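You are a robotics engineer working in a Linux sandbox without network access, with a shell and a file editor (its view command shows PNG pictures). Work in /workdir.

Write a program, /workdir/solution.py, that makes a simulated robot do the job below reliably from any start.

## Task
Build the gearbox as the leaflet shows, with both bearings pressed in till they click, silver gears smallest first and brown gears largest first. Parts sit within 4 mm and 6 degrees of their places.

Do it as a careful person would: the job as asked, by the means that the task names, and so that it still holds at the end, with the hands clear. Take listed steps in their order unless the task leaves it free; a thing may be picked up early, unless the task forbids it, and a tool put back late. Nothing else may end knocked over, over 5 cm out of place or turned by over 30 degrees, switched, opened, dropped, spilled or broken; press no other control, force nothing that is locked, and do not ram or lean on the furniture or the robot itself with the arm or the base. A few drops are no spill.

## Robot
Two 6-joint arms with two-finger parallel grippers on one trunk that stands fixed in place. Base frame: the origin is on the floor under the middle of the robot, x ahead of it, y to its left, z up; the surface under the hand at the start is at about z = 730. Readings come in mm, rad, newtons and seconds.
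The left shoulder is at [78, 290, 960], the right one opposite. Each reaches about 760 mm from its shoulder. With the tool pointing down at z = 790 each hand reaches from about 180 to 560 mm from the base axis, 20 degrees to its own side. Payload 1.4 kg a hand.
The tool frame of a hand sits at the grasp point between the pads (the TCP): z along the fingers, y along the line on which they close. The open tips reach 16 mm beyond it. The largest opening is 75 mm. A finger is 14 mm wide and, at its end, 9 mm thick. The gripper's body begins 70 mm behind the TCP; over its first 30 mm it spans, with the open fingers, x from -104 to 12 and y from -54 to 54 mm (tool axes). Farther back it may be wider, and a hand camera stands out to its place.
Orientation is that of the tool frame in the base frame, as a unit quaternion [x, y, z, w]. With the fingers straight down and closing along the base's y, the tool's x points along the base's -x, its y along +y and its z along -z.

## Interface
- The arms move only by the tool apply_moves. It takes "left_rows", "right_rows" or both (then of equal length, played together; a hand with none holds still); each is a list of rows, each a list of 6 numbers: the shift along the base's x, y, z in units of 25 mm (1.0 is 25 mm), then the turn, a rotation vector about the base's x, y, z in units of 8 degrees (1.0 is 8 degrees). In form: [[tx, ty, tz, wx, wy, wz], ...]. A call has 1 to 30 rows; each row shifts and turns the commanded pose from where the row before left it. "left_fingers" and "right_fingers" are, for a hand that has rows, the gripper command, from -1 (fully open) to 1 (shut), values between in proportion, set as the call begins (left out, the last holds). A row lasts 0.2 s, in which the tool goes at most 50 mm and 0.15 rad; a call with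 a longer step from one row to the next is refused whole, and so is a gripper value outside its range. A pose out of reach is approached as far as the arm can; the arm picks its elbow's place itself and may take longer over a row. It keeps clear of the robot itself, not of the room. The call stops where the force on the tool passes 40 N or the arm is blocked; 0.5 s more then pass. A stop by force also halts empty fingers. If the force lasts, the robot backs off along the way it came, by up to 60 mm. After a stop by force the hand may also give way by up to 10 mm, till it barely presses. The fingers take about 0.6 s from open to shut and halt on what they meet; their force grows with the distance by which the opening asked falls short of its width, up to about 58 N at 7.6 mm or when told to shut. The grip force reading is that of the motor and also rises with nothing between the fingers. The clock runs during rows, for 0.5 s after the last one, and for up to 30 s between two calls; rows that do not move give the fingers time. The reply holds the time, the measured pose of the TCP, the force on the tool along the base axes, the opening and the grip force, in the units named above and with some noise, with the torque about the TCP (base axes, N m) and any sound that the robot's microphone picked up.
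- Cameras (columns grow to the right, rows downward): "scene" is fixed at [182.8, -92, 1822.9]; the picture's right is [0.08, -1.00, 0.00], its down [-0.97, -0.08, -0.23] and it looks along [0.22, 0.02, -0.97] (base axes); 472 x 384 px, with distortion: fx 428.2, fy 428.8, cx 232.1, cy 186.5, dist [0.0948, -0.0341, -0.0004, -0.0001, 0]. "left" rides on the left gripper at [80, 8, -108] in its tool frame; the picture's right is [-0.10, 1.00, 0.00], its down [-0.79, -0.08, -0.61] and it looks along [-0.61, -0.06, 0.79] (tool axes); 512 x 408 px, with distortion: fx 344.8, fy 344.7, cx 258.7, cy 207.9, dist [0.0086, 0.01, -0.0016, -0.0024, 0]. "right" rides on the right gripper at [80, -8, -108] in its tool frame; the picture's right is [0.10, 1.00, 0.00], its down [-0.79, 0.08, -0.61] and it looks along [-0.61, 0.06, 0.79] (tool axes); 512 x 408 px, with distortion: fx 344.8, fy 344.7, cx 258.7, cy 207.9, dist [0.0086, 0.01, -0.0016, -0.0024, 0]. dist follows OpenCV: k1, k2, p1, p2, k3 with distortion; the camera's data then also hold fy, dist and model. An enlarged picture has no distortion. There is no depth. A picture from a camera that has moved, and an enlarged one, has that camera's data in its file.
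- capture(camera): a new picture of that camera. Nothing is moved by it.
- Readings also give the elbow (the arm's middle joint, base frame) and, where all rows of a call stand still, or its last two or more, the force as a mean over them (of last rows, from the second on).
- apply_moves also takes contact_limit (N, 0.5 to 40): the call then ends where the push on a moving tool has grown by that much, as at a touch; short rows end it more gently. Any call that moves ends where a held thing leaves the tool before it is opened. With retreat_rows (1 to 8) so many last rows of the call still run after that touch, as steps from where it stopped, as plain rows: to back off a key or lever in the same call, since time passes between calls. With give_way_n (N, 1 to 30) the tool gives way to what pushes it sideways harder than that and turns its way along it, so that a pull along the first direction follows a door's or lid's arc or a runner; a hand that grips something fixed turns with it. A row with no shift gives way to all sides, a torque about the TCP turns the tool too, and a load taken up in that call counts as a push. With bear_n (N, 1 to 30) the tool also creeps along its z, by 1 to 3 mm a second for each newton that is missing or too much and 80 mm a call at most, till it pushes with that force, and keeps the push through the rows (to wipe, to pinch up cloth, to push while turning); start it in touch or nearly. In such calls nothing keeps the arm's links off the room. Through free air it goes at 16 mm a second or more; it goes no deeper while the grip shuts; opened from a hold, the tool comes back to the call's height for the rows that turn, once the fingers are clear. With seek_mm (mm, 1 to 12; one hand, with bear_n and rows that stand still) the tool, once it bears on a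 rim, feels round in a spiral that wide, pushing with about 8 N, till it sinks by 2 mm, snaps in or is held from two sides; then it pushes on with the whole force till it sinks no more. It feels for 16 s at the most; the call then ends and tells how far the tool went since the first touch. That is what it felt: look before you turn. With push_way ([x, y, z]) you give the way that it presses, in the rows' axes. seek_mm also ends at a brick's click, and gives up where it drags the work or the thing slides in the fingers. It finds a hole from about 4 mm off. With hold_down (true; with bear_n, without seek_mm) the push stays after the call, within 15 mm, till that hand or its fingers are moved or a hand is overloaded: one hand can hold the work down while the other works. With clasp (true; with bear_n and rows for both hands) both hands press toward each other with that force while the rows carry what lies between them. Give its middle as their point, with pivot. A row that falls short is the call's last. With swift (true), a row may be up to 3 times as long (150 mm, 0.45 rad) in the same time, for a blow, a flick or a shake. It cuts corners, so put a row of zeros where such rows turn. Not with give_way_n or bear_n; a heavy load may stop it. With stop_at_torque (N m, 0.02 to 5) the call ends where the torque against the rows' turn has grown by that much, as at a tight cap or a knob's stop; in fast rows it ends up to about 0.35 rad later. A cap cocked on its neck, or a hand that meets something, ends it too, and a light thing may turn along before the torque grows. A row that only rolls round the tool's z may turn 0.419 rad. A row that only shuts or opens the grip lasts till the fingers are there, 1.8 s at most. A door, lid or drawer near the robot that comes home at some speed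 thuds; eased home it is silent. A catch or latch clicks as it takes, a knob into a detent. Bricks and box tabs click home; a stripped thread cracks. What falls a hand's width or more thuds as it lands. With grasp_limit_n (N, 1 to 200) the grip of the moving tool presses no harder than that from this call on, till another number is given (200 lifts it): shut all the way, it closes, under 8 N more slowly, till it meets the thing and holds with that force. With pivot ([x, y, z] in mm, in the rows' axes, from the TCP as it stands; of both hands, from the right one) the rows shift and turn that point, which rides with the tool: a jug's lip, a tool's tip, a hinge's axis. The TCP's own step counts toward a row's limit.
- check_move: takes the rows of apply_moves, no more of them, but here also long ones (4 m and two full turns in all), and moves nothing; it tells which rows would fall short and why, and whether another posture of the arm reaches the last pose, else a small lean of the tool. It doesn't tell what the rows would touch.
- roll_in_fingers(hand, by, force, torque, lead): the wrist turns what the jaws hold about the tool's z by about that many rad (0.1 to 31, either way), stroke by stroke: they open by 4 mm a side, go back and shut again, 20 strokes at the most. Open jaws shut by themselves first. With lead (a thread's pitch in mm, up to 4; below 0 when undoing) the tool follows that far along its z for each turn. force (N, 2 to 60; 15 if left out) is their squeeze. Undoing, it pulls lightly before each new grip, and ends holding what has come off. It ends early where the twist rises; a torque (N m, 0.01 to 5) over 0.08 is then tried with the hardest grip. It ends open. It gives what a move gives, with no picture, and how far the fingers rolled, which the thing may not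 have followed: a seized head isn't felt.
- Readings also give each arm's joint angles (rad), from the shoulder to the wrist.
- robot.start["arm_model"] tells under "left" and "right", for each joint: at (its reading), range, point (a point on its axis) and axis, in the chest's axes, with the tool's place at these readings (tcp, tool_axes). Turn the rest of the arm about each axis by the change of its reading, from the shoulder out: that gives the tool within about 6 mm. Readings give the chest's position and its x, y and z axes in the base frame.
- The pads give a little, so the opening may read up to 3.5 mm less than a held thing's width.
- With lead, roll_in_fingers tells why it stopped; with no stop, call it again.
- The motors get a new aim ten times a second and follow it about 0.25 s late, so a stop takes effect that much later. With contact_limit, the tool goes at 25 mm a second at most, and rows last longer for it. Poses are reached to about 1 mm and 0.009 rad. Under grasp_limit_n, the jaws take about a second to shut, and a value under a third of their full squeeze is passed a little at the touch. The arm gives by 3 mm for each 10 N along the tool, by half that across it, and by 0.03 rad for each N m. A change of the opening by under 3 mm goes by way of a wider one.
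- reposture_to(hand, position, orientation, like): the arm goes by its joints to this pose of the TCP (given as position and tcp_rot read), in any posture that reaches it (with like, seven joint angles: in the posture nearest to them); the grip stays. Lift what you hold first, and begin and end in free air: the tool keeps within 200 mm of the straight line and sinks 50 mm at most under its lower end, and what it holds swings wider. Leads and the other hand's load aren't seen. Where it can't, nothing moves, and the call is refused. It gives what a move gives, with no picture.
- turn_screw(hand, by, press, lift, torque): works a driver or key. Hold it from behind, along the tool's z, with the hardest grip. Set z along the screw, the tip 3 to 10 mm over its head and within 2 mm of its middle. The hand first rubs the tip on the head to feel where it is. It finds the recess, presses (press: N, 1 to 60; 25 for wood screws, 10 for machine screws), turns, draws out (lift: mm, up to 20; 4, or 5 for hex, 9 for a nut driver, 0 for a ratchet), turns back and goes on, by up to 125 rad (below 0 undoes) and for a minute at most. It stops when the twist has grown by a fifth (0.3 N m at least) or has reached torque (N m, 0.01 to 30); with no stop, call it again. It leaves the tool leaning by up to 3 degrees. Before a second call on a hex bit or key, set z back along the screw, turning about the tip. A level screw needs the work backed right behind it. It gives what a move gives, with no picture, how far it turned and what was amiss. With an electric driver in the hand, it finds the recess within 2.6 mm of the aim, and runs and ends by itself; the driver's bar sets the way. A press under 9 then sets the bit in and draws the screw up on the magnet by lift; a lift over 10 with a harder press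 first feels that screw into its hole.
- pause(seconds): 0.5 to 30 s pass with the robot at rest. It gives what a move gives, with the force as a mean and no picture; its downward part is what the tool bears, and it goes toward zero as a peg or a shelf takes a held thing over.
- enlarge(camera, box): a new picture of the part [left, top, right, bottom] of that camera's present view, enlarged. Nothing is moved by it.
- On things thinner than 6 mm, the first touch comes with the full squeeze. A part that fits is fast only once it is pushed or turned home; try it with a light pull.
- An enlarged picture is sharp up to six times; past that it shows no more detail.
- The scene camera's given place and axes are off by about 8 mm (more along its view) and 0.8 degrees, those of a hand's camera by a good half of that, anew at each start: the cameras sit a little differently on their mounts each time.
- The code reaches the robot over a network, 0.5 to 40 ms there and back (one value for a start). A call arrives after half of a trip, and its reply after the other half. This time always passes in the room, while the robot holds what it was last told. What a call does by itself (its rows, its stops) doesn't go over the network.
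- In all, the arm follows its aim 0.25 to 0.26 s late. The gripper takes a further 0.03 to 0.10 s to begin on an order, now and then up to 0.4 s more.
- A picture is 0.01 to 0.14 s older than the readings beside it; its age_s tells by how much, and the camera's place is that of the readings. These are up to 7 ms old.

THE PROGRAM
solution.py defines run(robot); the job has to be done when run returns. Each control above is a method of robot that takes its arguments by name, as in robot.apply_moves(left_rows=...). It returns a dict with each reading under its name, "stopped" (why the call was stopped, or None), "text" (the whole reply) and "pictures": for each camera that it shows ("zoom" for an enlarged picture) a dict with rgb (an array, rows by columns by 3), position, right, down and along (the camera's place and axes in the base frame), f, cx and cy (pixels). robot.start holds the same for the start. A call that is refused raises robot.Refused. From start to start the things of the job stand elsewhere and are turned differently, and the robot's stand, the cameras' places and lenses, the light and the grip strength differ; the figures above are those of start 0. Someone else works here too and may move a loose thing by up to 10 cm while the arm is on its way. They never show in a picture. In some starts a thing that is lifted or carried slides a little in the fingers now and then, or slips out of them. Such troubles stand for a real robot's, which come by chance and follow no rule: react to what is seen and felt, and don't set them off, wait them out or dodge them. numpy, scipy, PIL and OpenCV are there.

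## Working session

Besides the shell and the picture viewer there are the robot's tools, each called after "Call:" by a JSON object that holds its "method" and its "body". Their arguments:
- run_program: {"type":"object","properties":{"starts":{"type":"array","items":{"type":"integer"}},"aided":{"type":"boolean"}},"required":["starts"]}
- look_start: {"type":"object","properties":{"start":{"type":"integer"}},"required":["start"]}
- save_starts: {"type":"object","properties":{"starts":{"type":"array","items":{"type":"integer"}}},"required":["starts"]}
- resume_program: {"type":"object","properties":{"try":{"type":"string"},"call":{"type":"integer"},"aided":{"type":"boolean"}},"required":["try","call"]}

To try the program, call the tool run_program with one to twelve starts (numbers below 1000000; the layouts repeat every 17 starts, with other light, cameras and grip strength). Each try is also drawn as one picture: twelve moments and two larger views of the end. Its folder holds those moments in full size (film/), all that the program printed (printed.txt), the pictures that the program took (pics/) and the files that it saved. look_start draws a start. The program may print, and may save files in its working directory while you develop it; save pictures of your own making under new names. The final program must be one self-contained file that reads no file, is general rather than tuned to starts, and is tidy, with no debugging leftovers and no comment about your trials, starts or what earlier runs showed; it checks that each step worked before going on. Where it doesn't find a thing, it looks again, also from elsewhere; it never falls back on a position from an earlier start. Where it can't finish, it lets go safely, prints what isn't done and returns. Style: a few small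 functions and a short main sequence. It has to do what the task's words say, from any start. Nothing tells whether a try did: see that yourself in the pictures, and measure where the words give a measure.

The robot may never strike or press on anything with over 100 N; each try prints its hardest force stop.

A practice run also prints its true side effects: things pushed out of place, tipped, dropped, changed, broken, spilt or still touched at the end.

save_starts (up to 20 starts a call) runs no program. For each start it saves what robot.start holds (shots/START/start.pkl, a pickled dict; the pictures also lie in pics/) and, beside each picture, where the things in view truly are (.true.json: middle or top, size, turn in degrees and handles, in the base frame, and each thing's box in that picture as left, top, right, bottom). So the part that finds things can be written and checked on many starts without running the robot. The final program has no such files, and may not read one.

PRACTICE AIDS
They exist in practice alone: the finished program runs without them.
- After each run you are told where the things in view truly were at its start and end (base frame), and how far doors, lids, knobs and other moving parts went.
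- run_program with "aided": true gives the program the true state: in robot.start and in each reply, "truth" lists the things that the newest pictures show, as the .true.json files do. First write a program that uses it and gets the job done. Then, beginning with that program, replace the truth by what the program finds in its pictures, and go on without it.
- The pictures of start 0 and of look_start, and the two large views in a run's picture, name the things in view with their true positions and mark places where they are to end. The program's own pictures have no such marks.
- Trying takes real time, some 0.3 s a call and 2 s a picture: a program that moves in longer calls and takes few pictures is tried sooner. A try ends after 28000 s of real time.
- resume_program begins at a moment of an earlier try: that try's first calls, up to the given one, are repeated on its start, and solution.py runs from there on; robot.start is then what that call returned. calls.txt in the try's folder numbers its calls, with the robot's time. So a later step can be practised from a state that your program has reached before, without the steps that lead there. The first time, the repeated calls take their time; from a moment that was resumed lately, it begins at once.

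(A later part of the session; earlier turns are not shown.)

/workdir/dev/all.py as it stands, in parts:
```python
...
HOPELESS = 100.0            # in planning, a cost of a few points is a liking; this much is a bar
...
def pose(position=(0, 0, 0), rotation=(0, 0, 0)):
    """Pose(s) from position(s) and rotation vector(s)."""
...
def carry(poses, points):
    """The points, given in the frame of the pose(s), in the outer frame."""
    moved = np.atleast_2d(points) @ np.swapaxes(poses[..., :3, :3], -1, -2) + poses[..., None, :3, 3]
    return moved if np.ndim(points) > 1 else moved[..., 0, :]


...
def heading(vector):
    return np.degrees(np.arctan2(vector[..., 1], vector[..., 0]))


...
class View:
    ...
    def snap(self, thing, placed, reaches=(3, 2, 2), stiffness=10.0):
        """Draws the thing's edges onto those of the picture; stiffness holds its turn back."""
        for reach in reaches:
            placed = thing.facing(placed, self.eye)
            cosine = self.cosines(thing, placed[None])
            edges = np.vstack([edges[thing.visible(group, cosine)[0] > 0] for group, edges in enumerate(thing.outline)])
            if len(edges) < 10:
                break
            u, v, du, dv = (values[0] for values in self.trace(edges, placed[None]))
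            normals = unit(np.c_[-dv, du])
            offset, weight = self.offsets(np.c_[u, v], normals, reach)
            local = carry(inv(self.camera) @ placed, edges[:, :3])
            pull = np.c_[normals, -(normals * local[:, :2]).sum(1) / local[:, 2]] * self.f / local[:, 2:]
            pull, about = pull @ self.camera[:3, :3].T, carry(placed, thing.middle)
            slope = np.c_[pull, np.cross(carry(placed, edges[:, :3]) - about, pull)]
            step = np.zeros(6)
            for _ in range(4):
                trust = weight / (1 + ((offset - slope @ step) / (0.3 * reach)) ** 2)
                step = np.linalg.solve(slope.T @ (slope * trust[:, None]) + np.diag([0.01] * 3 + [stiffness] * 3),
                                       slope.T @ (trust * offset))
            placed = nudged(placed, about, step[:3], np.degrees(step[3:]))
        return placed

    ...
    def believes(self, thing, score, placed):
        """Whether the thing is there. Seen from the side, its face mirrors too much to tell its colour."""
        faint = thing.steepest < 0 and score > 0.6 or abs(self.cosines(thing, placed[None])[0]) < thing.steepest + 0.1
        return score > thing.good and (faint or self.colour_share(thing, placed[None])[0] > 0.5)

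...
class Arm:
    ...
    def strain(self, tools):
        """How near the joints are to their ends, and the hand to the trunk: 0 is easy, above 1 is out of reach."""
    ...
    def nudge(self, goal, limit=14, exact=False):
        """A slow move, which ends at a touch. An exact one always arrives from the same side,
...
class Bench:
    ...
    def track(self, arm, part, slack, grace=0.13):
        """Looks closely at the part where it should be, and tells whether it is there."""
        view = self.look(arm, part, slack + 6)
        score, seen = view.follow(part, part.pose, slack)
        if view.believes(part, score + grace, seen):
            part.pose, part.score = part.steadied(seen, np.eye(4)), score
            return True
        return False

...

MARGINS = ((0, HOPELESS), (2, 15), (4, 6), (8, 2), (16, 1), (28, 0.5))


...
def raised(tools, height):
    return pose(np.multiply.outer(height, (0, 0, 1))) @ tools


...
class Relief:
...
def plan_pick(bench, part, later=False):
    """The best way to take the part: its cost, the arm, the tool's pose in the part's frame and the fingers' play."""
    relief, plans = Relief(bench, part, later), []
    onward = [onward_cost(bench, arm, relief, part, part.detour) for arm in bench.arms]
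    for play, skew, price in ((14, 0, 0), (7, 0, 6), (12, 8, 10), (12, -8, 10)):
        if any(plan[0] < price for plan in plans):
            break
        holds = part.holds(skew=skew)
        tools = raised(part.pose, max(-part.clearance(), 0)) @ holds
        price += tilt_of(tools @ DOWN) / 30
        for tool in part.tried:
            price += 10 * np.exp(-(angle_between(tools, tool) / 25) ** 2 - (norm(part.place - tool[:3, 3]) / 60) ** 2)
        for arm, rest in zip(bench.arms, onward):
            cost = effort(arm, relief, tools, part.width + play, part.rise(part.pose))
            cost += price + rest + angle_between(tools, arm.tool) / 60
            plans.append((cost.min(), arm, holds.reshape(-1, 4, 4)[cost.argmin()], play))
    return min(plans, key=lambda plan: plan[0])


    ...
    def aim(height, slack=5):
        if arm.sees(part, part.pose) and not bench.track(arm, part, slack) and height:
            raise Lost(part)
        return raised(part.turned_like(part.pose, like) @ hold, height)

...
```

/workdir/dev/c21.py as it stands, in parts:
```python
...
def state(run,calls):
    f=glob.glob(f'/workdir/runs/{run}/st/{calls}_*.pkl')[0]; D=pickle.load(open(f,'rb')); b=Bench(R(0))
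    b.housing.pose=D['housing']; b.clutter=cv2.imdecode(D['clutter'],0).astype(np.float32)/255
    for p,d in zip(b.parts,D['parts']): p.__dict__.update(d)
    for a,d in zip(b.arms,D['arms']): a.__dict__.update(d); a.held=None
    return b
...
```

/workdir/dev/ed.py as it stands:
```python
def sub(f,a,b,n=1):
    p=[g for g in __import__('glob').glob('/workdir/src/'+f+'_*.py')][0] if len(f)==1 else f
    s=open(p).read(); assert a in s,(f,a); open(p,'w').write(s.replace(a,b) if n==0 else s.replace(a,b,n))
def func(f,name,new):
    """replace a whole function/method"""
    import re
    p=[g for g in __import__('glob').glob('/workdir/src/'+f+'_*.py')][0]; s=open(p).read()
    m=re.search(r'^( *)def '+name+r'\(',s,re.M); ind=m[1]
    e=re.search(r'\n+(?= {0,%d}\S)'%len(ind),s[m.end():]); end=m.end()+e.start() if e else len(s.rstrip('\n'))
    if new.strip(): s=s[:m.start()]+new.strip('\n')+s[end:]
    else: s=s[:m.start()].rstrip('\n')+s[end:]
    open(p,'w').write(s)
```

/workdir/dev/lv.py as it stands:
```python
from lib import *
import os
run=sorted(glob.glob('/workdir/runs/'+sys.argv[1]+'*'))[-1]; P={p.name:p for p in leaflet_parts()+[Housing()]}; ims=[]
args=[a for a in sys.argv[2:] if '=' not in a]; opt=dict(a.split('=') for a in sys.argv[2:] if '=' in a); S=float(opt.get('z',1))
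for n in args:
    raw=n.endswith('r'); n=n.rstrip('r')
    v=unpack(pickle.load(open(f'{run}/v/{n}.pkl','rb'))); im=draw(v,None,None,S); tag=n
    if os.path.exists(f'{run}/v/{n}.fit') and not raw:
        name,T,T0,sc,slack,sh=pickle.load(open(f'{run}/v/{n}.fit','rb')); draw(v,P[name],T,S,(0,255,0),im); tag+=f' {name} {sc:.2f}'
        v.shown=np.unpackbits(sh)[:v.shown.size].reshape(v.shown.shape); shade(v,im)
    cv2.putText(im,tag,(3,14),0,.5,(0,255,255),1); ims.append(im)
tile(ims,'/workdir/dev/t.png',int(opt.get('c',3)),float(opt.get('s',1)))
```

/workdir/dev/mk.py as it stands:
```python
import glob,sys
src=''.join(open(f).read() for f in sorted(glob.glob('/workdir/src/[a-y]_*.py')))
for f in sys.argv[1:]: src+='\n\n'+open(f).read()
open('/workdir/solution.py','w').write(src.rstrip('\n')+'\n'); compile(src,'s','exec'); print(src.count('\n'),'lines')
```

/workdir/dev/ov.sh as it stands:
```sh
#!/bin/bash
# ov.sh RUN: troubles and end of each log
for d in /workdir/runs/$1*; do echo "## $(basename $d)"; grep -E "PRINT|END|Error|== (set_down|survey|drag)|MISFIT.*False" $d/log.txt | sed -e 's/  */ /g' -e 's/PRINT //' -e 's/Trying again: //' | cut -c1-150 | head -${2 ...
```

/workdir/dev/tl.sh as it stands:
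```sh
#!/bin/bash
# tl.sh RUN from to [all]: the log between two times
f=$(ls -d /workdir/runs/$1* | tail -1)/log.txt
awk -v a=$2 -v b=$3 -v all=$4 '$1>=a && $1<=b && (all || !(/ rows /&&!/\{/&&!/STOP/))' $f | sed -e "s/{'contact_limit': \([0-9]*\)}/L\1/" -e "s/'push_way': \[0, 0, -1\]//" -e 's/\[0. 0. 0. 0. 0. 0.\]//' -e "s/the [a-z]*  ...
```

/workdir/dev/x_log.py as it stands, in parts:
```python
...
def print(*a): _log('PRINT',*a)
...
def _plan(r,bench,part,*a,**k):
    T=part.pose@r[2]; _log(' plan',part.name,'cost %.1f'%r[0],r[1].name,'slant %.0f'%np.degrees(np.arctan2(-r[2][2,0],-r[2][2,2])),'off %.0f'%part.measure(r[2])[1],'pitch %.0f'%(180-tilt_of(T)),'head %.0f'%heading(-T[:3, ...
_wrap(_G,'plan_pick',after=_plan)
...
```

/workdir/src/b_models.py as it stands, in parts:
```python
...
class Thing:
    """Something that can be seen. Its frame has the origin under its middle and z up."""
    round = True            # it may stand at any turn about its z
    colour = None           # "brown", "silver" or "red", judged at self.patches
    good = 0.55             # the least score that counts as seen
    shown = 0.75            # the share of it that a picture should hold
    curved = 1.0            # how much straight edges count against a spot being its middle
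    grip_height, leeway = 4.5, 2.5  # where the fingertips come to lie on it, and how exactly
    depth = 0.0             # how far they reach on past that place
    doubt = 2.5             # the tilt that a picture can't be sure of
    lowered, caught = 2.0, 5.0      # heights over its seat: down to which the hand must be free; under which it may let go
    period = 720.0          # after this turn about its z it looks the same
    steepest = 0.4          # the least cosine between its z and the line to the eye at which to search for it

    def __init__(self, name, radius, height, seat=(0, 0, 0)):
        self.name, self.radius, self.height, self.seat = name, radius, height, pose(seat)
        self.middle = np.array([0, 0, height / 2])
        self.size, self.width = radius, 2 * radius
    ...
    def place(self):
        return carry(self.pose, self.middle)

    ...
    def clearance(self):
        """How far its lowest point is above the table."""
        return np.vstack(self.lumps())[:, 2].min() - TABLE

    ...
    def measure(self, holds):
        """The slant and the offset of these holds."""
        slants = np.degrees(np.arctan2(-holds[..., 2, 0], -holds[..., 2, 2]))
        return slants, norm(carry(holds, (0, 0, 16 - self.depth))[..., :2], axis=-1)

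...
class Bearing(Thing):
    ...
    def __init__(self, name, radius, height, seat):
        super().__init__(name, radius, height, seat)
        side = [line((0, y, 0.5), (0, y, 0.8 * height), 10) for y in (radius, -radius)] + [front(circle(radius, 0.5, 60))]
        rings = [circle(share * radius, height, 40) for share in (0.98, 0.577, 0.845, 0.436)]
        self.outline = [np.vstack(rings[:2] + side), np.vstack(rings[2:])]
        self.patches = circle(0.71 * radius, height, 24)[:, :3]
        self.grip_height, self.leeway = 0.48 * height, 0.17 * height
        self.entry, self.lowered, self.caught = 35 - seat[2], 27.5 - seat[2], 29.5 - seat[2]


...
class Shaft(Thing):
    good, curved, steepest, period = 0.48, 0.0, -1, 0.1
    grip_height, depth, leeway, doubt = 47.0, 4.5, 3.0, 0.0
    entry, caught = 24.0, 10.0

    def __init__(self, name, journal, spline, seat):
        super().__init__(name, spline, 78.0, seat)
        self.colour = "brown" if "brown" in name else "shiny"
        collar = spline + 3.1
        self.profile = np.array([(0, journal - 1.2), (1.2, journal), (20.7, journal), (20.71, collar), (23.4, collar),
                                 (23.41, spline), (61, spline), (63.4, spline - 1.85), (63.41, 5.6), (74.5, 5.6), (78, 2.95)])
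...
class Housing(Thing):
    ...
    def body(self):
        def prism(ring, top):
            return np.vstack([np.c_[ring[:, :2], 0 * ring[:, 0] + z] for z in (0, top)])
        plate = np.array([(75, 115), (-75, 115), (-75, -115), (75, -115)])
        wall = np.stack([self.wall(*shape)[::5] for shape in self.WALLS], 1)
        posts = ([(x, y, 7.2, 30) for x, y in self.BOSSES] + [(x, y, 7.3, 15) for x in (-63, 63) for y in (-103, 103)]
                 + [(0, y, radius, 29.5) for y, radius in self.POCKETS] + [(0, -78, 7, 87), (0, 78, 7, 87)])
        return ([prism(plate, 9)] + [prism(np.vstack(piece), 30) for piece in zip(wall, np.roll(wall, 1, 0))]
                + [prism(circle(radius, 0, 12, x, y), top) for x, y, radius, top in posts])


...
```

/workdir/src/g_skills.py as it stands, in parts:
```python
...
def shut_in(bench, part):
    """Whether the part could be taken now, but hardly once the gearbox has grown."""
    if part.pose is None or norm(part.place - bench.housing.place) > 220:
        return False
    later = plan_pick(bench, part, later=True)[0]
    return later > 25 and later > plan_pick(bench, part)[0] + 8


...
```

```bash
cd /workdir/dev; ./tl.sh 028_start31 160 180 all | sed 's/head pan.*//' | cut -c1-150; ./tl.sh 028_start31 208 226 all | sed 's/head pan.*//' | cut -c1-150; ./tl.sh 028_start22 318 362 all | sed 's/head pan.*//' | cut -c1-150
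```

```text
 161.6 r rows 3 fingers -0.12 -> [407.8 -127.3 866. ] F [-3.7 -1.7 -0.2] w 42.2 s0.72 
 166.3 r rows 21 [10. 8.4 -80. 1.8 1.2 -0.5] L14 -> [414. -120.2 789.5] F [-3.5 -2.1 1. ] w 42.2 s0.05 
 166.3 see#45 small bearing 0.94 c1.0 [409.2 -119.1 737. ] d [-4. -0.2 -1.8] tilt 16.7
 169.5 r rows 8 [1.8 0. -21.5 1.1 -0.8 0.7] L14 -> [413.8 -121.9 763.3] F [-0.6 -0.2 0.1] w 42.2 s0.00 
 169.5 see#46 small bearing 0.91 c1.0 [410.5 -118.3 738.7] d [1.3 0.8 1.6] tilt 16.9
 171.8 r rows 8 [1.4 2. 5.7 0.3 0.3 0.4] L14 -> [416.7 -118.6 767.6] F [-0.8 0.3 1.4] w 42.2 s0.00 
 171.8 see#47 small bearing 0.95 c1.0 [409.8 -117.4 738.6] d [-0.7 0.9 -0.1] tilt 17.7
 173.7 r rows 6 [-2.3 -1.1 -0.5 -0. 1. -0. ] L14 -> [415.3 -120.3 769.2] F [-2.2 0.5 1. ] w 42.2 s0.00 
 173.7 see#48 small bearing 0.92 c1.0 [410.5 -119.5 739. ] d [0.7 -2.1 0.4] tilt 17.5
 173.7 steer off 0.60
 175.2 r rows 4 [-0. -0.6 -16. 0. 0. 0. ] L14 -> [414.7 -119.9 753.2] F [-0.7 -0.4 1.2] w 42.2 s0.00 
 175.2 see#49 small bearing 0.87 c1.0 [409.2 -117.4 737.8] d [-1.2 2.1 -1.2] tilt 16.0
 176.1 r rows 1 [0.7 0.8 -1.4 0. -0. -0. ] L14 -> [415. -119.4 749.6] F [-4.6 -2.2 1.8] w 42.2 s0.00 
 176.1 see#50 small bearing 0.89 c1.0 [409.9 -117.3 737.2] d [0.7 0.1 -0.7] tilt 16.9
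 177.0 r rows 1 [0. 0.3 1.6 0. 0. -0. ] L14 -> [415.9 -120.4 751.2] F [-3.9 -1.1 0.9] w 42.2 s0.00 
 177.0 see#51 small bearing 0.88 c1.0 [410.6 -119. 737.6] d [0.6 -1.7 0.4] tilt 16.2
 178.7 r rows 1 [-0.1 0.4 1.2 -0. -0. 0. ] L14 -> [412.9 -120.9 750.1] F [3.3 1.2 -1.3] w 42.2 s0.00 
 178.7 see#52 small bearing 0.86 c1.0 [409.7 -116.8 740.3] d [-0.9 2.2 2.7] tilt 17.0
 178.7 PRINT Trying again: the fingers did not get down round the small bearing.
 210.8 r rows 22 [-5.6 -5.5 -84.2 4. -0.2 -2.2] L14 -> [415.9 -122.4 787.2] F [-1.6 0.6 1.9] w 42.2 s0.00 
 210.8 see#56 small bearing 0.92 c1.0 [410.3 -118.6 736.4] d [-2.8 0.3 -1.1] tilt 16.8
 212.9 r rows 7 [-2. 3.5 -18.7 0.6 -0.6 0.8] L14 -> [411.9 -118.3 766.9] F [-1.4 -1.2 0.2] w 42.2 s0.00 
 212.9 see#57 small bearing 0.88 c1.0 [409.9 -116.8 736.7] d [-0.5 1.8 0.4] tilt 16.7
 212.9 steer off 1.34
 214.4 r rows 4 [1. 0.9 -16.6 0. 0. -0. ] L14 -> [412.1 -119.5 751.6] F [-3. -2. 3.6] w 41.9 s0.00 
 214.4 see#58 small bearing 0.83 c1.0 [410.9 -117.2 734.5] d [1.1 -0.4 -2.2] tilt 16.8
 215.4 r rows 1 [0.8 0.4 -1.4 -0. -0. 0. ] L14 -> [412.9 -118.7 751.3] F [-3.2 -2.6 6. ] w 41.9 s0.00 
 215.4 see#59 small bearing 0.82 c1.0 [410. -117.3 735.2] d [-1. -0.1 0.6] tilt 16.8
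 216.3 r rows 1 [0.7 0.5 -1.3 0. 0. -0. ] L14 -> [413.1 -117.7 751.2] F [-3.7 -1.1 6.7] w 41.8 s0.00 
 216.3 see#60 small bearing 0.84 c1.0 [409.7 -116.8 735. ] d [-0.3 0.5 -0.2] tilt 17.2
 217.2 r rows 1 [0.8 0.4 -1.4 0. 0. 0. ] L14 -> [413.6 -118.1 749.5] F [-3.8 -1.6 8.8] w 41.8 s0.00 
 217.2 see#61 small bearing 0.83 c1.0 [409.7 -116.4 734.6] d [-0. 0.4 -0.4] tilt 16.4
 219.2 r rows 5 fingers 1 -> [416.4 -115.5 749.4] F [3.1 0.7 9.9] w 26.2 s0.00 
 223.5 r rows 19 [0. 0. 116.7 -0. 0. -0. ] -> [419.1 -114.2 858.2] F [4.6 1.6 -0.8] w 26.2 s0.41 
 225.1 r rows 1 [1.4 0.3 7.8 -0. -0. -0. ] -> [420.8 -115.8 867.2] F [3.5 2.1 -0.1] w 26.2 s0.58 
 225.1 == deliver right small bearing calls 149
 225.1 see#62 small bearing 0.80 c1.0 [417.2 -114.7 849.2] d [-0. 0.2 -0.9] tilt 12.9
 225.1 hold small bearing [0.4 0.2 18. ] slant 3.5 side -0.0 w 26.2
 225.1 == place right small bearing calls 150
 323.3 r rows 21 [2.7 7.4 -81.6 0.3 0.7 -0.8] L14 -> [246.6 14.2 781.3] F [-1.7 -1.1 2.1] w 53.3 s0.78 
 323.3 see#78 large bearing 0.73 c1.0 [236.7 17.7 738. ] d [-2.4 0.5 2.8] tilt 0.3
 327.4 r rows 7 [-4.3 -2.4 -14.9 0.2 -0.2 -0.1] L14 -> [243.3 14.4 767.5] F [-1.5 -0.5 1.2] w 53.3 s0.84 
 327.4 see#79 large bearing 0.67 c1.0 [236.2 17.1 737.9] d [-0.6 -0.5 -0.1] tilt 0.3
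 331.4 r rows 6 [0.2 -2.1 0. -0.3 0.1 0.3] L14 -> [243. 12.9 767.3] F [-1.3 0.1 0.8] w 53.3 s0.83 
 331.4 see#80 large bearing 0.65 c0.9 [236.5 15. 738.2] d [0.3 -2.1 0.3] tilt 0.4
 331.4 steer off 0.88
 334.9 r rows 4 [-0.8 -0.5 -14.3 0. 0. -0. ] L14 -> [242.5 10.5 753.2] F [-0.4 -0.1 1. ] w 53.3 s0.85 
 334.9 see#81 large bearing 0.59 c0.2 [224.8 21.2 737.8] d [-11.7 6.2 -0.4] tilt 14.0
 338.2 r rows 3 [-11.9 4.3 1. -0. -0. 0. ] L14 -> [237.6 10.6 751.4] F [5. -0.5 1. ] w 53.3 s1.03 
 341.1 r rows 3 [-7.1 6.1 1.5 0. -0. 0. ] L14 -> [236.1 12.5 749.7] F [1.3 1.6 -0.5] w 53.3 s1.06 
 344.6 r rows 2 [-5.9 4.7 2.8 0. 0. -0. ] L14 -> [236.4 12.3 751.8] F [0.2 0. -0.1] w 53.3 s1.07 
 344.6 PRINT Trying again: the fingers did not get down round the large bearing.
 349.2 r rows 3 [0. 0. 22. 0. 0. -0.] -> [236.6 15.2 772.2] F [-0.2 -0.6 -1.5] w 53.3 s1.08 
 352.6 r rows 14 [0. 0. 86.8 0. -0. 0. ] -> [236.7 15.6 858.7] F [1. 0.4 -1.3] w 53.3 s0.73 
 352.6 == pick large bearing calls 205
 352.6 plan large bearing cost 43.9 right slant -30 off 3 pitch 21 head 38 play 12 at [224.8 21.2 737.8]
 361.5 r rows 25 [-17.4 -14.1 36.6 -45.4 -22.8 -84.9] -> [219.3 4.9 896.3] F [0.6 -0.7 -1. ] w 53.3 s0.25 
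 361.5 see#82 housing 0.77 c1.0 [336.9 -70.3 752.1] d [-1. 0.2 2.1] tilt 0.3
 361.5 see#83 large bearing 0.98 c1.0 [239.1 16.9 735.6] d [14.3 -4.3 -2.3] tilt 0.1
 361.5 plan large bearing cost 53.7 right slant 35 off 2 pitch 35 head 160 play 14 at [239.1 16.9 735.6]
```

```bash
cd /workdir/dev; python3 lv.py 028_start22 79 80 81 c=3; cp t.png t1.png; python3 lv.py 028_start31 49 52 61 c=3; python3 -c "
import cv2,numpy as np
cv2.imwrite('t.png',np.vstack([cv2.imread('t1.png'),cv2.imread('t.png')]))"
```

```text
(no output)
```

View /workdir/dev/t.png

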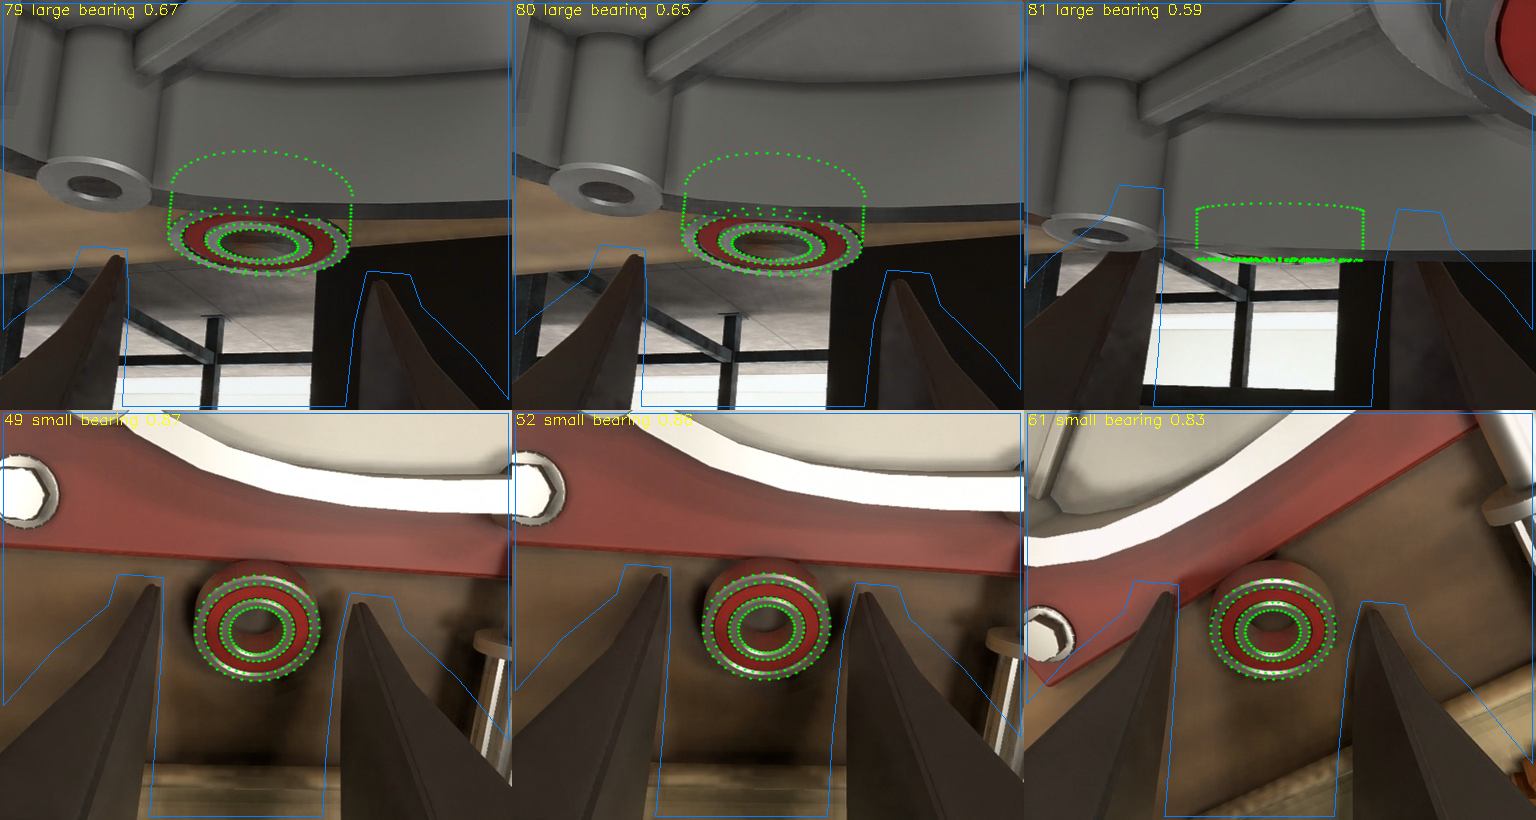

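```bash
cd /workdir/dev; cat > /tmp/e.py <<'E'
import sys; sys.path.insert(0,'/workdir/dev')
from ed import *
sub('e','''        if view.believes(part, score + grace, seen):
''','''        near = norm(carry(seen, part.middle) - part.place) < slack + 3
        if view.believes(part, score + grace * near, seen):
''')
sub('b','''    depth = 0.0             # how far they reach on past that place
''','''    spare = 4.3             # how much higher they may lie where there is no room beside it
    depth = 0.0             # how far they reach on past that place
''')
sub('b','self.grip_height, self.leeway = 0.48 * height, 0.17 * height','self.grip_height, self.leeway, self.spare = 0.48 * height, 0.17 * height, 0.2 * height')
sub('b','grip_height, depth, leeway, doubt = 47.0, 4.5, 3.0, 0.0','grip_height, leeway, spare, depth, doubt = 47.0, 3.0, 2.0, 4.5, 0.0')
sub('b','[prism(plate, 9)]','[prism(plate, 8)]')
sub('f','''MARGINS = ((0, HOPELESS), (2, 15), (4, 6), (8, 2), (16, 1), (28, 0.5))
''','''MARGINS = ((0, HOPELESS), (2, 15), (4, 6), (8, 2), (16, 1), (28, 0.5))     # the price of coming that close to a thing
STYLES = ((0, 14, 0, False), (6, 7, 0, False), (10, 12, 8, False), (10, 12, -8, False),    # of taking a part: the price,
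          (16, 12, 0, True), (20, 7, 0, True), (24, 10, 8, True), (24, 10, -8, True))      # play, skew, whether high up
''')
sub('f','for play, skew, price in ((14, 0, 0), (7, 0, 6), (12, 8, 10), (12, -8, 10)):','for price, play, skew, high in STYLES:')
sub('f','tools = raised(part.pose, max(-part.clearance(), 0)) @ holds','tools = raised(part.pose, max(-part.clearance(), 0) + high * part.spare) @ holds')
sub('g','''    for _ in range(4):
        arm.nudge(pose(miss) @ arm.tool)
        miss = (aim(0) - arm.tool)[:3, 3]
        if abs(miss[2]) < part.leeway and norm(miss[:2]) < 3:
            return
''','''    for grace in (0, 0, part.spare, part.spare + 1):
        arm.nudge(pose(miss) @ arm.tool)
        miss = (aim(0) - arm.tool)[:3, 3]
        if abs(miss[2]) < max(part.leeway, grace + 1) and norm(miss[:2]) < 3 + grace / 2:
            return
''')
E
python3 /tmp/e.py
cat > c22.py <<'E'
from c21 import *
# pick costs from a logged state, now and later
for arg in sys.argv[1:]:
    run,calls=arg.split(':'); b=state(run,calls)
    for p in b.parts:
        if p.fitted or p.pose is None: continue
        for later in (False,True):
            c,arm,hold,play=plan_pick(b,p,later); T=p.pose@hold
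            if c>22: print(run,p.name,p.place.round(),'later' if later else 'now','cost %.0f'%c,arm.name,'slant %.0f off %.0f'%p.measure(hold),'skew %.0f play %d head %.0f strain %.2f'%(np.degrees(hold[2,1]),play,heading(-T[:3,0]),arm.strain(T)))
E
time python3 c22.py 028_start31:97 028_start22:95
```

```text
028_start31 silver shaft [431. -58. 745.] now cost 54 right slant 90 off 0 skew 0 play 14 head -0 strain 0.00
028_start31 silver shaft [431. -58. 745.] later cost 54 right slant 90 off 0 skew 0 play 14 head -0 strain 0.00
028_start31 medium brown gear [226.  37. 736.] now cost 57 left slant -20 off 4 skew -8 play 10 head 31 strain 0.85
028_start31 medium brown gear [226.  37. 736.] later cost 62 right slant 40 off 2 skew 8 play 10 head 157 strain 0.94
028_start31 bridge [ 284. -199.  734.] now cost 38 right slant -5 off 1 skew 8 play 10 head -2 strain 0.27
028_start31 bridge [ 284. -199.  734.] later cost 41 right slant -5 off 1 skew 8 play 10 head -2 strain 0.27
028_start22 large bearing [239.  15. 735.] now cost 34 right slant -10 off 2 skew -8 play 12 head 53 strain 0.81
028_start22 large bearing [239.  15. 735.] later cost 34 right slant -10 off 2 skew -8 play 12 head 53 strain 0.81
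028_start22 silver shaft [461.  45. 746.] now cost 51 right slant 110 off 0 skew 0 play 14 head -6 strain 0.00
028_start22 silver shaft [461.  45. 746.] later cost 51 right slant 110 off 0 skew 0 play 14 head -6 strain 0.00
028_start22 bridge [ 243. -177.  735.] now cost 41 right slant 15 off 47 skew 0 play 14 head 92 strain 0.75
028_start22 bridge [ 243. -177.  735.] later cost 41 right slant 20 off 47 skew 0 play 14 head 92 strain 0.75
real	0m44.506s
user	0m42.595s
sys	0m2.076s
```

```bash
cd /workdir/dev; sed -i 's/later > plan_pick(bench, part)\[0\] + 8/later > plan_pick(bench, part)[0] + 3/' ../src/g_skills.py; sed -i "s/'play',r\[3\]/'skew %.0f'%np.degrees(r[2][2,1]),'play',r[3]/" x_log.py; python3 mk.py x_log.py
```

```text
1552 lines
```

Call:
{"method": "run_program", "body": {"starts": [33,22,19,31]}}

```text
start 33: the program ran to its end; ended at 980 s after 607 calls; force stops 0; side effects: none; picture: runs/029_start33/film.png
truly, at the start (base frame, mm): silver gear shaft middle [398.0, -43.0, 777.0], turned 74.0 degrees; small silver gear middle [289.0, 252.0, 736.0], turned 20.0 degrees; medium silver gear middle [607.0, -402.0, 736.0], turned 71.0 degrees; large silver gear middle [475.0, -140.0, 740.0], turned -79.0 degrees; brown gear shaft middle [229.0, 81.0, 769.0], turned 146.0 degrees; large brown gear middle [493.0, -244.0, 740.0], turned 178.0 degrees; medium brown gear middle [411.0, 238.0, 736.0], turned -134.0 degrees; small brown gear middle [350.0, -353.0, 736.0], turned -124.0 degrees; shaft bridge middle [238.0, -276.0, 736.0], turned 101.0 degrees; small red-sealed bearing middle [478.0, -52.0, 738.0], turned -173.0 degrees; large red-sealed bearing middle [235.0, -28.0, 741.0], turned -145.0 degrees; shaft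 block middle [325.0, 103.0, 742.0], turned -90.0 degrees; long gear tray middle [495.0, -105.0, 735.0], turned -90.0 degrees; cork clutch disc middle [318.0, -535.0, 744.0], turned -90.0 degrees; cork clutch disc middle [462.0, -535.0, 744.0], turned -62.0 degrees; yellow bump stop middle [290.0, 380.0, 741.0], turned -90.0 degrees
truly, at the end (base frame, mm): silver gear shaft middle [325.0, -83.0, 782.0], turned 1.0 degrees; small silver gear middle [325.0, -83.0, 773.0], turned 75.0 degrees; medium silver gear middle [325.0, -83.0, 786.0], turned 136.0 degrees; large silver gear middle [325.0, -83.0, 799.0], turned -23.0 degrees; brown gear shaft middle [325.0, -127.0, 782.0], turned 145.0 degrees; large brown gear middle [325.0, -127.0, 773.0], turned 88.0 degrees; medium brown gear middle [325.0, -126.0, 786.0], turned -168.0 degrees; small brown gear middle [325.0, -126.0, 799.0], turned -158.0 degrees; shaft bridge middle [325.0, -105.0, 813.0], turned -90.0 degrees; small red-sealed bearing middle [325.0, -83.0, 760.0], turned 137.0 degrees; large red-sealed bearing middle [325.0, -126.0, 758.0], turned 122.0 degrees; yellow bump stop middle [290.0, 380.0, 741.0], turned -90.0 degrees; cork clutch disc middle [318.0, -535.0, 744.0], turned -90.0 degrees; spring collar middle [290.0, 610.0, 739.0], turned -90.0 degrees; black spring cap middle [390.0, 360.0, 739.0], turned -90.0 degrees; cork clutch disc middle [318.0, -679.0, 744.0], turned -76.0 degrees
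fitted 11 loose False

start 22: the program ran to its end; ended at 1309 s after 776 calls; force stops 0; side effects: none; picture: runs/029_start22/film.png
truly, at the start (base frame, mm): silver gear shaft middle [450.0, 56.0, 746.0], turned 74.0 degrees; small silver gear middle [250.0, 279.0, 736.0], turned 58.0 degrees; medium silver gear middle [301.0, -304.0, 736.0], turned 152.0 degrees; large silver gear middle [510.0, -290.0, 740.0], turned 103.0 degrees; brown gear shaft middle [311.0, -167.0, 777.0], turned -44.0 degrees; large brown gear middle [495.0, 92.0, 740.0], turned 114.0 degrees; medium brown gear middle [465.0, 172.0, 740.0], turned 60.0 degrees; small brown gear middle [487.0, -47.0, 740.0], turned 12.0 degrees; shaft bridge middle [231.0, -162.0, 736.0], turned 93.0 degrees; small red-sealed bearing middle [225.0, 203.0, 734.0], turned 145.0 degrees; large red-sealed bearing middle [226.0, 32.0, 736.0], turned -75.0 degrees; yellow bump stop middle [290.0, 430.0, 741.0], turned -90.0 degrees; black spring cap middle [390.0, 410.0, 739.0], turned -90.0 degrees; cork clutch disc middle [318.0, -485.0, 744.0], turned -90.0 degrees; spring collar middle [290.0, 660.0, 739.0], turned -90.0 degrees; red shock spring middle [460.0, 650.0, 787.0], turned -90.0 degrees
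truly, at the end (base frame, mm): silver gear shaft middle [325.0, -34.0, 782.0], turned -64.0 degrees; small silver gear middle [325.0, -34.0, 773.0], turned 110.0 degrees; medium silver gear middle [325.0, -33.0, 786.0], turned -150.0 degrees; large silver gear middle [325.0, -34.0, 799.0], turned 163.0 degrees; brown gear shaft middle [325.0, -76.0, 782.0], turned -31.0 degrees; large brown gear middle [325.0, -76.0, 773.0], turned 18.0 degrees; medium brown gear middle [325.0, -76.0, 786.0], turned -36.0 degrees; small brown gear middle [325.0, -76.0, 799.0], turned 97.0 degrees; shaft bridge middle [325.0, -55.0, 813.0], turned 90.0 degrees; small red-sealed bearing middle [325.0, -33.0, 760.0], turned 142.0 degrees; yellow bump stop middle [290.0, 430.0, 741.0], turned -90.0 degrees; cork clutch disc middle [318.0, -485.0, 744.0], turned -90.0 degrees; black spring cap middle [390.0, 410.0, 739.0], turned -90.0 degrees; cork clutch disc middle [318.0, -629.0, 744.0], turned -76.0 degrees; ribbed drain board middle [390.0, -557.0, 736.0], turned -90.0 degrees; spring collar middle [290.0, 660.0, 739.0], turned -90.0 degrees
fitted 11 loose False

start 19: the program ran to its end; ended at 1242 s after 716 calls; force stops 0; side effects: none; picture: runs/029_start19/film.png
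truly, at the start (base frame, mm): silver gear shaft middle [422.0, 342.0, 769.0], turned 71.0 degrees; small silver gear middle [527.0, 212.0, 740.0], turned 144.0 degrees; medium silver gear middle [381.0, -83.0, 736.0], turned 148.0 degrees; large silver gear middle [227.0, 121.0, 736.0], turned 13.0 degrees; brown gear shaft middle [319.0, 325.0, 777.0], turned -7.0 degrees; large brown gear middle [500.0, 86.0, 740.0], turned 68.0 degrees; medium brown gear middle [484.0, 307.0, 740.0], turned -9.0 degrees; small brown gear middle [574.0, -20.0, 736.0], turned 52.0 degrees; shaft bridge middle [248.0, -149.0, 736.0], turned -90.0 degrees; small red-sealed bearing middle [489.0, 427.0, 734.0], turned -154.0 degrees; large red-sealed bearing middle [411.0, 141.0, 741.0], turned -100.0 degrees; shaft block middle [304.0, 337.0, 742.0], turned -98.0 degrees; long gear tray middle [495.0, 95.0, 735.0], turned -90.0 degrees; black spring cap middle [390.0, 560.0, 739.0], turned -90.0 degrees; cork clutch disc middle [318.0, -335.0, 744.0], turned -90.0 degrees; cork clutch disc middle [462.0, -335.0, 744.0], turned -62.0 degrees
truly, at the end (base frame, mm): silver gear shaft middle [325.0, 117.0, 782.0], turned -48.0 degrees; small silver gear middle [325.0, 117.0, 773.0], turned 62.0 degrees; medium silver gear middle [325.0, 117.0, 786.0], turned 115.0 degrees; large silver gear middle [325.0, 117.0, 799.0], turned -141.0 degrees; brown gear shaft middle [325.0, 74.0, 782.0], turned -118.0 degrees; large brown gear middle [325.0, 74.0, 773.0], turned -15.0 degrees; medium brown gear middle [325.0, 74.0, 786.0], turned -98.0 degrees; small brown gear middle [325.0, 74.0, 799.0], turned 71.0 degrees; shaft bridge middle [325.0, 95.0, 813.0], turned -90.0 degrees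; small red-sealed bearing middle [325.0, 117.0, 760.0], turned 103.0 degrees; large red-sealed bearing middle [325.0, 74.0, 758.0], turned -49.0 degrees; cork clutch disc middle [318.0, -479.0, 744.0], turned -76.0 degrees; shaft block middle [304.0, 337.0, 742.0], turned -98.0 degrees; cork clutch disc middle [318.0, -335.0, 744.0], turned -90.0 degrees; ribbed drain board middle [390.0, -407.0, 736.0], turned -90.0 degrees; black spring cap middle [390.0, 560.0, 739.0], turned -90.0 degrees
fitted 11 loose False

start 31: the program ran to its end; ended at 1133 s after 592 calls; force stops 0; side effects: none; picture: runs/029_start31/film.png
truly, at the start (base frame, mm): silver gear shaft middle [430.0, -49.0, 747.0], turned -111.0 degrees; small silver gear middle [451.0, 245.0, 736.0], turned -95.0 degrees; medium silver gear middle [490.0, -226.0, 740.0], turned 37.0 degrees; large silver gear middle [257.0, -256.0, 736.0], turned -40.0 degrees; brown gear shaft middle [577.0, -16.0, 769.0], turned -147.0 degrees; large brown gear middle [499.0, 132.0, 740.0], turned -71.0 degrees; medium brown gear middle [226.0, 48.0, 736.0], turned -160.0 degrees; small brown gear middle [490.0, -65.0, 740.0], turned 154.0 degrees; shaft bridge middle [285.0, -189.0, 736.0], turned 177.0 degrees; small red-sealed bearing middle [413.0, -108.0, 738.0], turned -180.0 degrees; large red-sealed bearing middle [442.0, 307.0, 736.0], turned -88.0 degrees; yellow bump stop middle [290.0, 430.0, 741.0], turned -90.0 degrees; black spring cap middle [390.0, 410.0, 739.0], turned -90.0 degrees; long gear tray middle [509.0, -81.0, 735.0], turned -88.0 degrees; spring collar middle [290.0, 660.0, 739.0], turned -90.0 degrees; red shock spring middle [460.0, 650.0, 787.0],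 turned -90.0 degrees
truly, at the end (base frame, mm): silver gear shaft middle [325.0, -34.0, 782.0], turned -172.0 degrees; small silver gear middle [451.0, 245.0, 736.0], turned -95.0 degrees; brown gear shaft middle [325.0, -77.0, 782.0], turned -91.0 degrees; large brown gear middle [425.0, -36.0, 757.0], turned -132.0 degrees; medium brown gear middle [275.0, 283.0, 736.0], turned 157.0 degrees; small brown gear middle [490.0, -66.0, 740.0], turned 154.0 degrees; shaft bridge middle [327.0, -324.0, 736.0], turned -150.0 degrees; small red-sealed bearing middle [325.0, -33.0, 760.0], turned -87.0 degrees; large red-sealed bearing middle [325.0, -76.0, 758.0], turned -162.0 degrees; yellow bump stop middle [290.0, 430.0, 741.0], turned -90.0 degrees; cork clutch disc middle [318.0, -485.0, 744.0], turned -90.0 degrees; black spring cap middle [390.0, 410.0, 739.0], turned -90.0 degrees; spring collar middle [290.0, 660.0, 739.0], turned -90.0 degrees; cork clutch disc middle [318.0, -629.0, 744.0], turned -76.0 degrees; ribbed drain board middle [390.0, -557.0, 736.0], turned -90.0 degrees; cork clutch disc middle [462.0, -485.0, 744.0], turned -62.0 degrees
fitted 4 loose False
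```

```bash
cd /workdir/dev; ./ov.sh 029 30
```

```text
## 029_start19
 63.0 == survey
 191.6 the large silver gear is not where it should be.
 199.2 == survey
 253.1 the large silver gear is not where it should be.
 261.2 == survey
 415.0 == set_down right calls 231
1233.2 The gearbox is built.
1242.2 END real 942 cpu 172 calls 716 fitted 11 clicks 2 housing [319.4 93.6 730. ]
## 029_start22
 62.1 == survey
 393.1 the fingers did not get down round the silver shaft.
 430.4 the fingers did not get down round the silver shaft.
 467.5 == set_down right calls 282
 530.6 == set_down right calls 312
 564.2 the silver shaft is not where it should be.
 564.2 == survey
 613.6 == set_down right calls 361
 678.5 == set_down right calls 387
1217.9 == set_down right calls 727
1301.5 The gearbox is built.
1309.3 END real 1103 cpu 201 calls 776 fitted 11 clicks 2 housing [338.2 -70.6 730. ]
## 029_start31
 64.7 == survey
 197.7 == set_down left calls 119
 276.5 == set_down right calls 159
 555.8 == set_down right calls 304
 620.0 == set_down right calls 332
 816.1 the large brown gear is not where it should be.
 816.1 == survey
1126.5 Stopped, as the large brown gear was not found. Not built in: large brown gear, small silver gear, medium brown gear, medium silver gear, small
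1132.6 END real 724 cpu 144 calls 592 fitted 4 clicks 2 housing [326.1 -66. 730. ]
## 029_start33
 60.8 == survey
 306.9 == set_down right calls 193
 972.4 The gearbox is built.
 979.7 END real 727 cpu 138 calls 607 fitted 11 clicks 2 housing [ 341.5 -116.4 730. ]
```

```bash
cd /workdir/dev; ./tl.sh 029_start31 780 850 all | cut -c1-170 | head -50; grep -c . ../runs/029_start31/log.txt
```

```text
 782.1 l rows 18 [296.2 -317.8 -144.8 -0.7 -4.2 -67.8] -> [496.7 122.2 856.9] F [-4.5 1.7 -0.3] w 25.7 s0.51 
 782.1 see#148 large brown gear 0.84 c1.0 [497.2 122.8 738. ] d [-6.2 5.3 2.4] tilt 0.2
 782.1 plan large brown gear cost 9.0 left slant 10 off 2 pitch 10 head -18 skew 0 play 14 at [497.2 122.8 738. ]
 787.3 l rows 1 [-12.1 4.7 3.1 -1.8 -4.7 3.9] -> [476.8 129.2 856.7] F [3.1 -0.7 0.2] w 25.7 s0.00 
 790.4 l rows 3 fingers -0.79 -> [488.5 124.9 860.4] F [-4.6 1.6 -0.9] w 67.5 s0.00 
 795.9 l rows 20 [7.9 -1.8 -75.8 0. 0.4 0.5] L14 -> [493.9 125.9 783.1] F [-1. 0.5 0.9] w 67.5 s0.00 
 795.9 see#150 large brown gear 0.68 c1.0 [498.2 121.9 737.3] d [1. -0.9 -0.7] tilt 0.3
 798.6 l rows 6 [3.5 -5.2 -14.4 -0.4 -0.5 0.2] L14 -> [499.8 119.4 767.7] F [-2.8 1.8 0.6] w 67.5 s0.00 
 798.6 see#151 large brown gear 0.66 c1.0 [499.9 122.5 737.4] d [1.6 0.6 0.1] tilt 0.3
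 798.6 steer off 1.83
 800.9 l rows 4 [-0.1 1.8 -15. 0. -0. -0. ] L14 -> [496.3 122.1 753. ] F [0.8 -0.9 1.7] w 67.5 s0.00 
 800.9 see#152 large brown gear 0.64 c1.0 [498.1 124.4 738.4] d [-1.8 2. 1. ] tilt 0.2
 802.8 l rows 5 fingers 1 -> [496.1 122. 752.9] F [-1.4 -0.9 2.4] w 52.0 s0.00 
 807.0 l rows 18 [0. 0. 110. 0. 0. -0.] -> [497.6 121.7 855.3] F [-0.4 -0.2 -2.9] w 52.0 s0.09 
 807.7 l rows 1 [-1. 0.3 7.6 0. 0. -0. ] -> [497.8 121.3 862.6] F [-0.3 -0.3 -3. ] w 52.0 s0.15 
 807.7 == deliver left large brown gear calls 438
 807.7 see#153 large brown gear 0.60 c1.0 [496.8 124.2 848. ] d [-0.4 0.2 0.2] tilt 0.7
 807.7 hold large brown gear [1.2 0.1 16.2] slant 9.9 side 0.0 w 52.0
 807.7 == place left large brown gear calls 439
 816.1 l rows 3 fingers -0.79 -> [384.4 -39.3 868.6] F [3.9 -3.1 0.2] w 66.8 s0.11 
 816.1 PRINT Trying again: the large brown gear is not where it should be.
 816.1 == survey
 821.7 l rows 18 [-4.2 95.9 65.1 5.9 -2. 80.7] -> [382.9 51.7 934.1] F [1.4 -1.5 0.9] w 66.8 s0.00 
 828.5 l rows 20 [-179.8 387.7 66.5 0.9 4.6 82.9] -> [200.3 442.2 1003.8] F [-0.6 0.3 -1. ] w 66.8 s0.54 
 833.5 r rows 22 [163. 243.7 -63.3 3.4 -1. 64.6] -> [366.9 -196.1 946.1] F [-2.5 -1.7 -0.4] w 28.2 s0.00 
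 836.9 r rows 2 [6.5 20.2 1.1 0.5 -0.3 1. ] -> [377.6 -176.4 945.8] F [-3.1 -1.5 -0.7] w 28.2 s0.00 
 843.7 r rows 16 [-175. -266.8 54.3 -0.1 0.7 -68.1] -> [204.3 -423.7 1001.5] F [2.2 -0.8 1.2] w 28.2 s0.70 
 849.1 l rows 24 [50.5 -391.5 -66.5 -0.2 0.6 -98.2] -> [251.2 47.7 938.9] F [-1.9 2.5 -1.1] w 66.8 s0.00 
529
```

View /workdir/runs/029_start31/film.png

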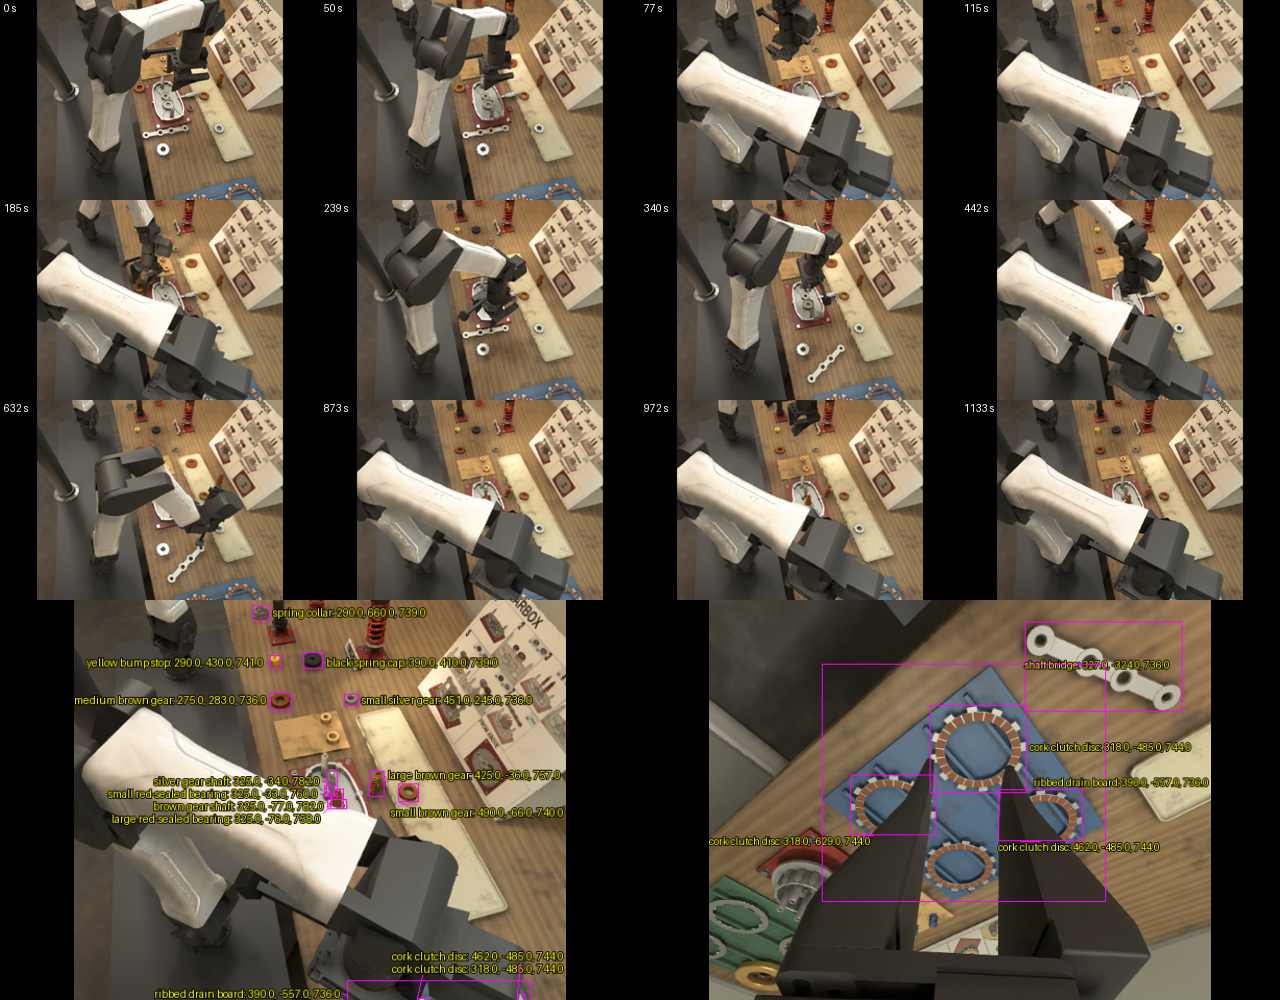

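```bash
cd /workdir/runs; cat 029_start31/calls.txt | sed -n 438,443p | cut -c1-250; for d in 01[4-9]* 02*; do [ -f $d/log.txt ] || continue; n=$(grep -c "== deliver" $d/log.txt); s=$(grep -cE "left the tool" $d/log.txt $d/calls.txt | cut -d: -f2 | xargs); l=$(grep -c "not where it should" $d/log.txt); echo -n "$d:$n/$s/$l  "; done; echo; grep -l "left the tool" */calls.txt; ls 029_start31
```

```text
438 808.7 s pause
439 808.7 s enlarge
440 813.8 s apply_moves
441 816.1 s apply_moves
442 817.6 s pause
443 821.7 s apply_moves
015_start13:0/0 0/0  016_start13:0/0 0/0  017_start0:0/0 0/4  017_start13:0/0 0/7  018_start0:0/0 0/0  018_start10:0/0 0/1  018_start13:0/0 0/0  018_start5:0/0 0/14  019_start5:0/0 0/0  021_start0:6/0 0/9  021_start13:18/0 0/3  022_start0:2/0 0/1  022_start10:0/0 0/0  022_start13:9/0 0/17  022_start5:2/0 0/10  023_start0:0/0 0/0  023_start13:0/0 0/0  024_start0:11/0 0/0  024_start10:17/3 0/1  024_start13:13/0 0/5  024_start5:31/0 0/0  025_start0:0/0 0/0  025_start13:0/0 0/0  028_start19:0/0 0/0  028_start22:17/0 0/0  028_start31:21/0 0/0  028_start33:0/0 0/0  029_start19:12/0 0/2  029_start22:16/0 0/1  029_start31:9/0 0/1  029_start33:12/0 0/0  
calls.txt
clutter.png
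film
film.png
log.txt
pics
printed.txt
solution.py
st
v
```

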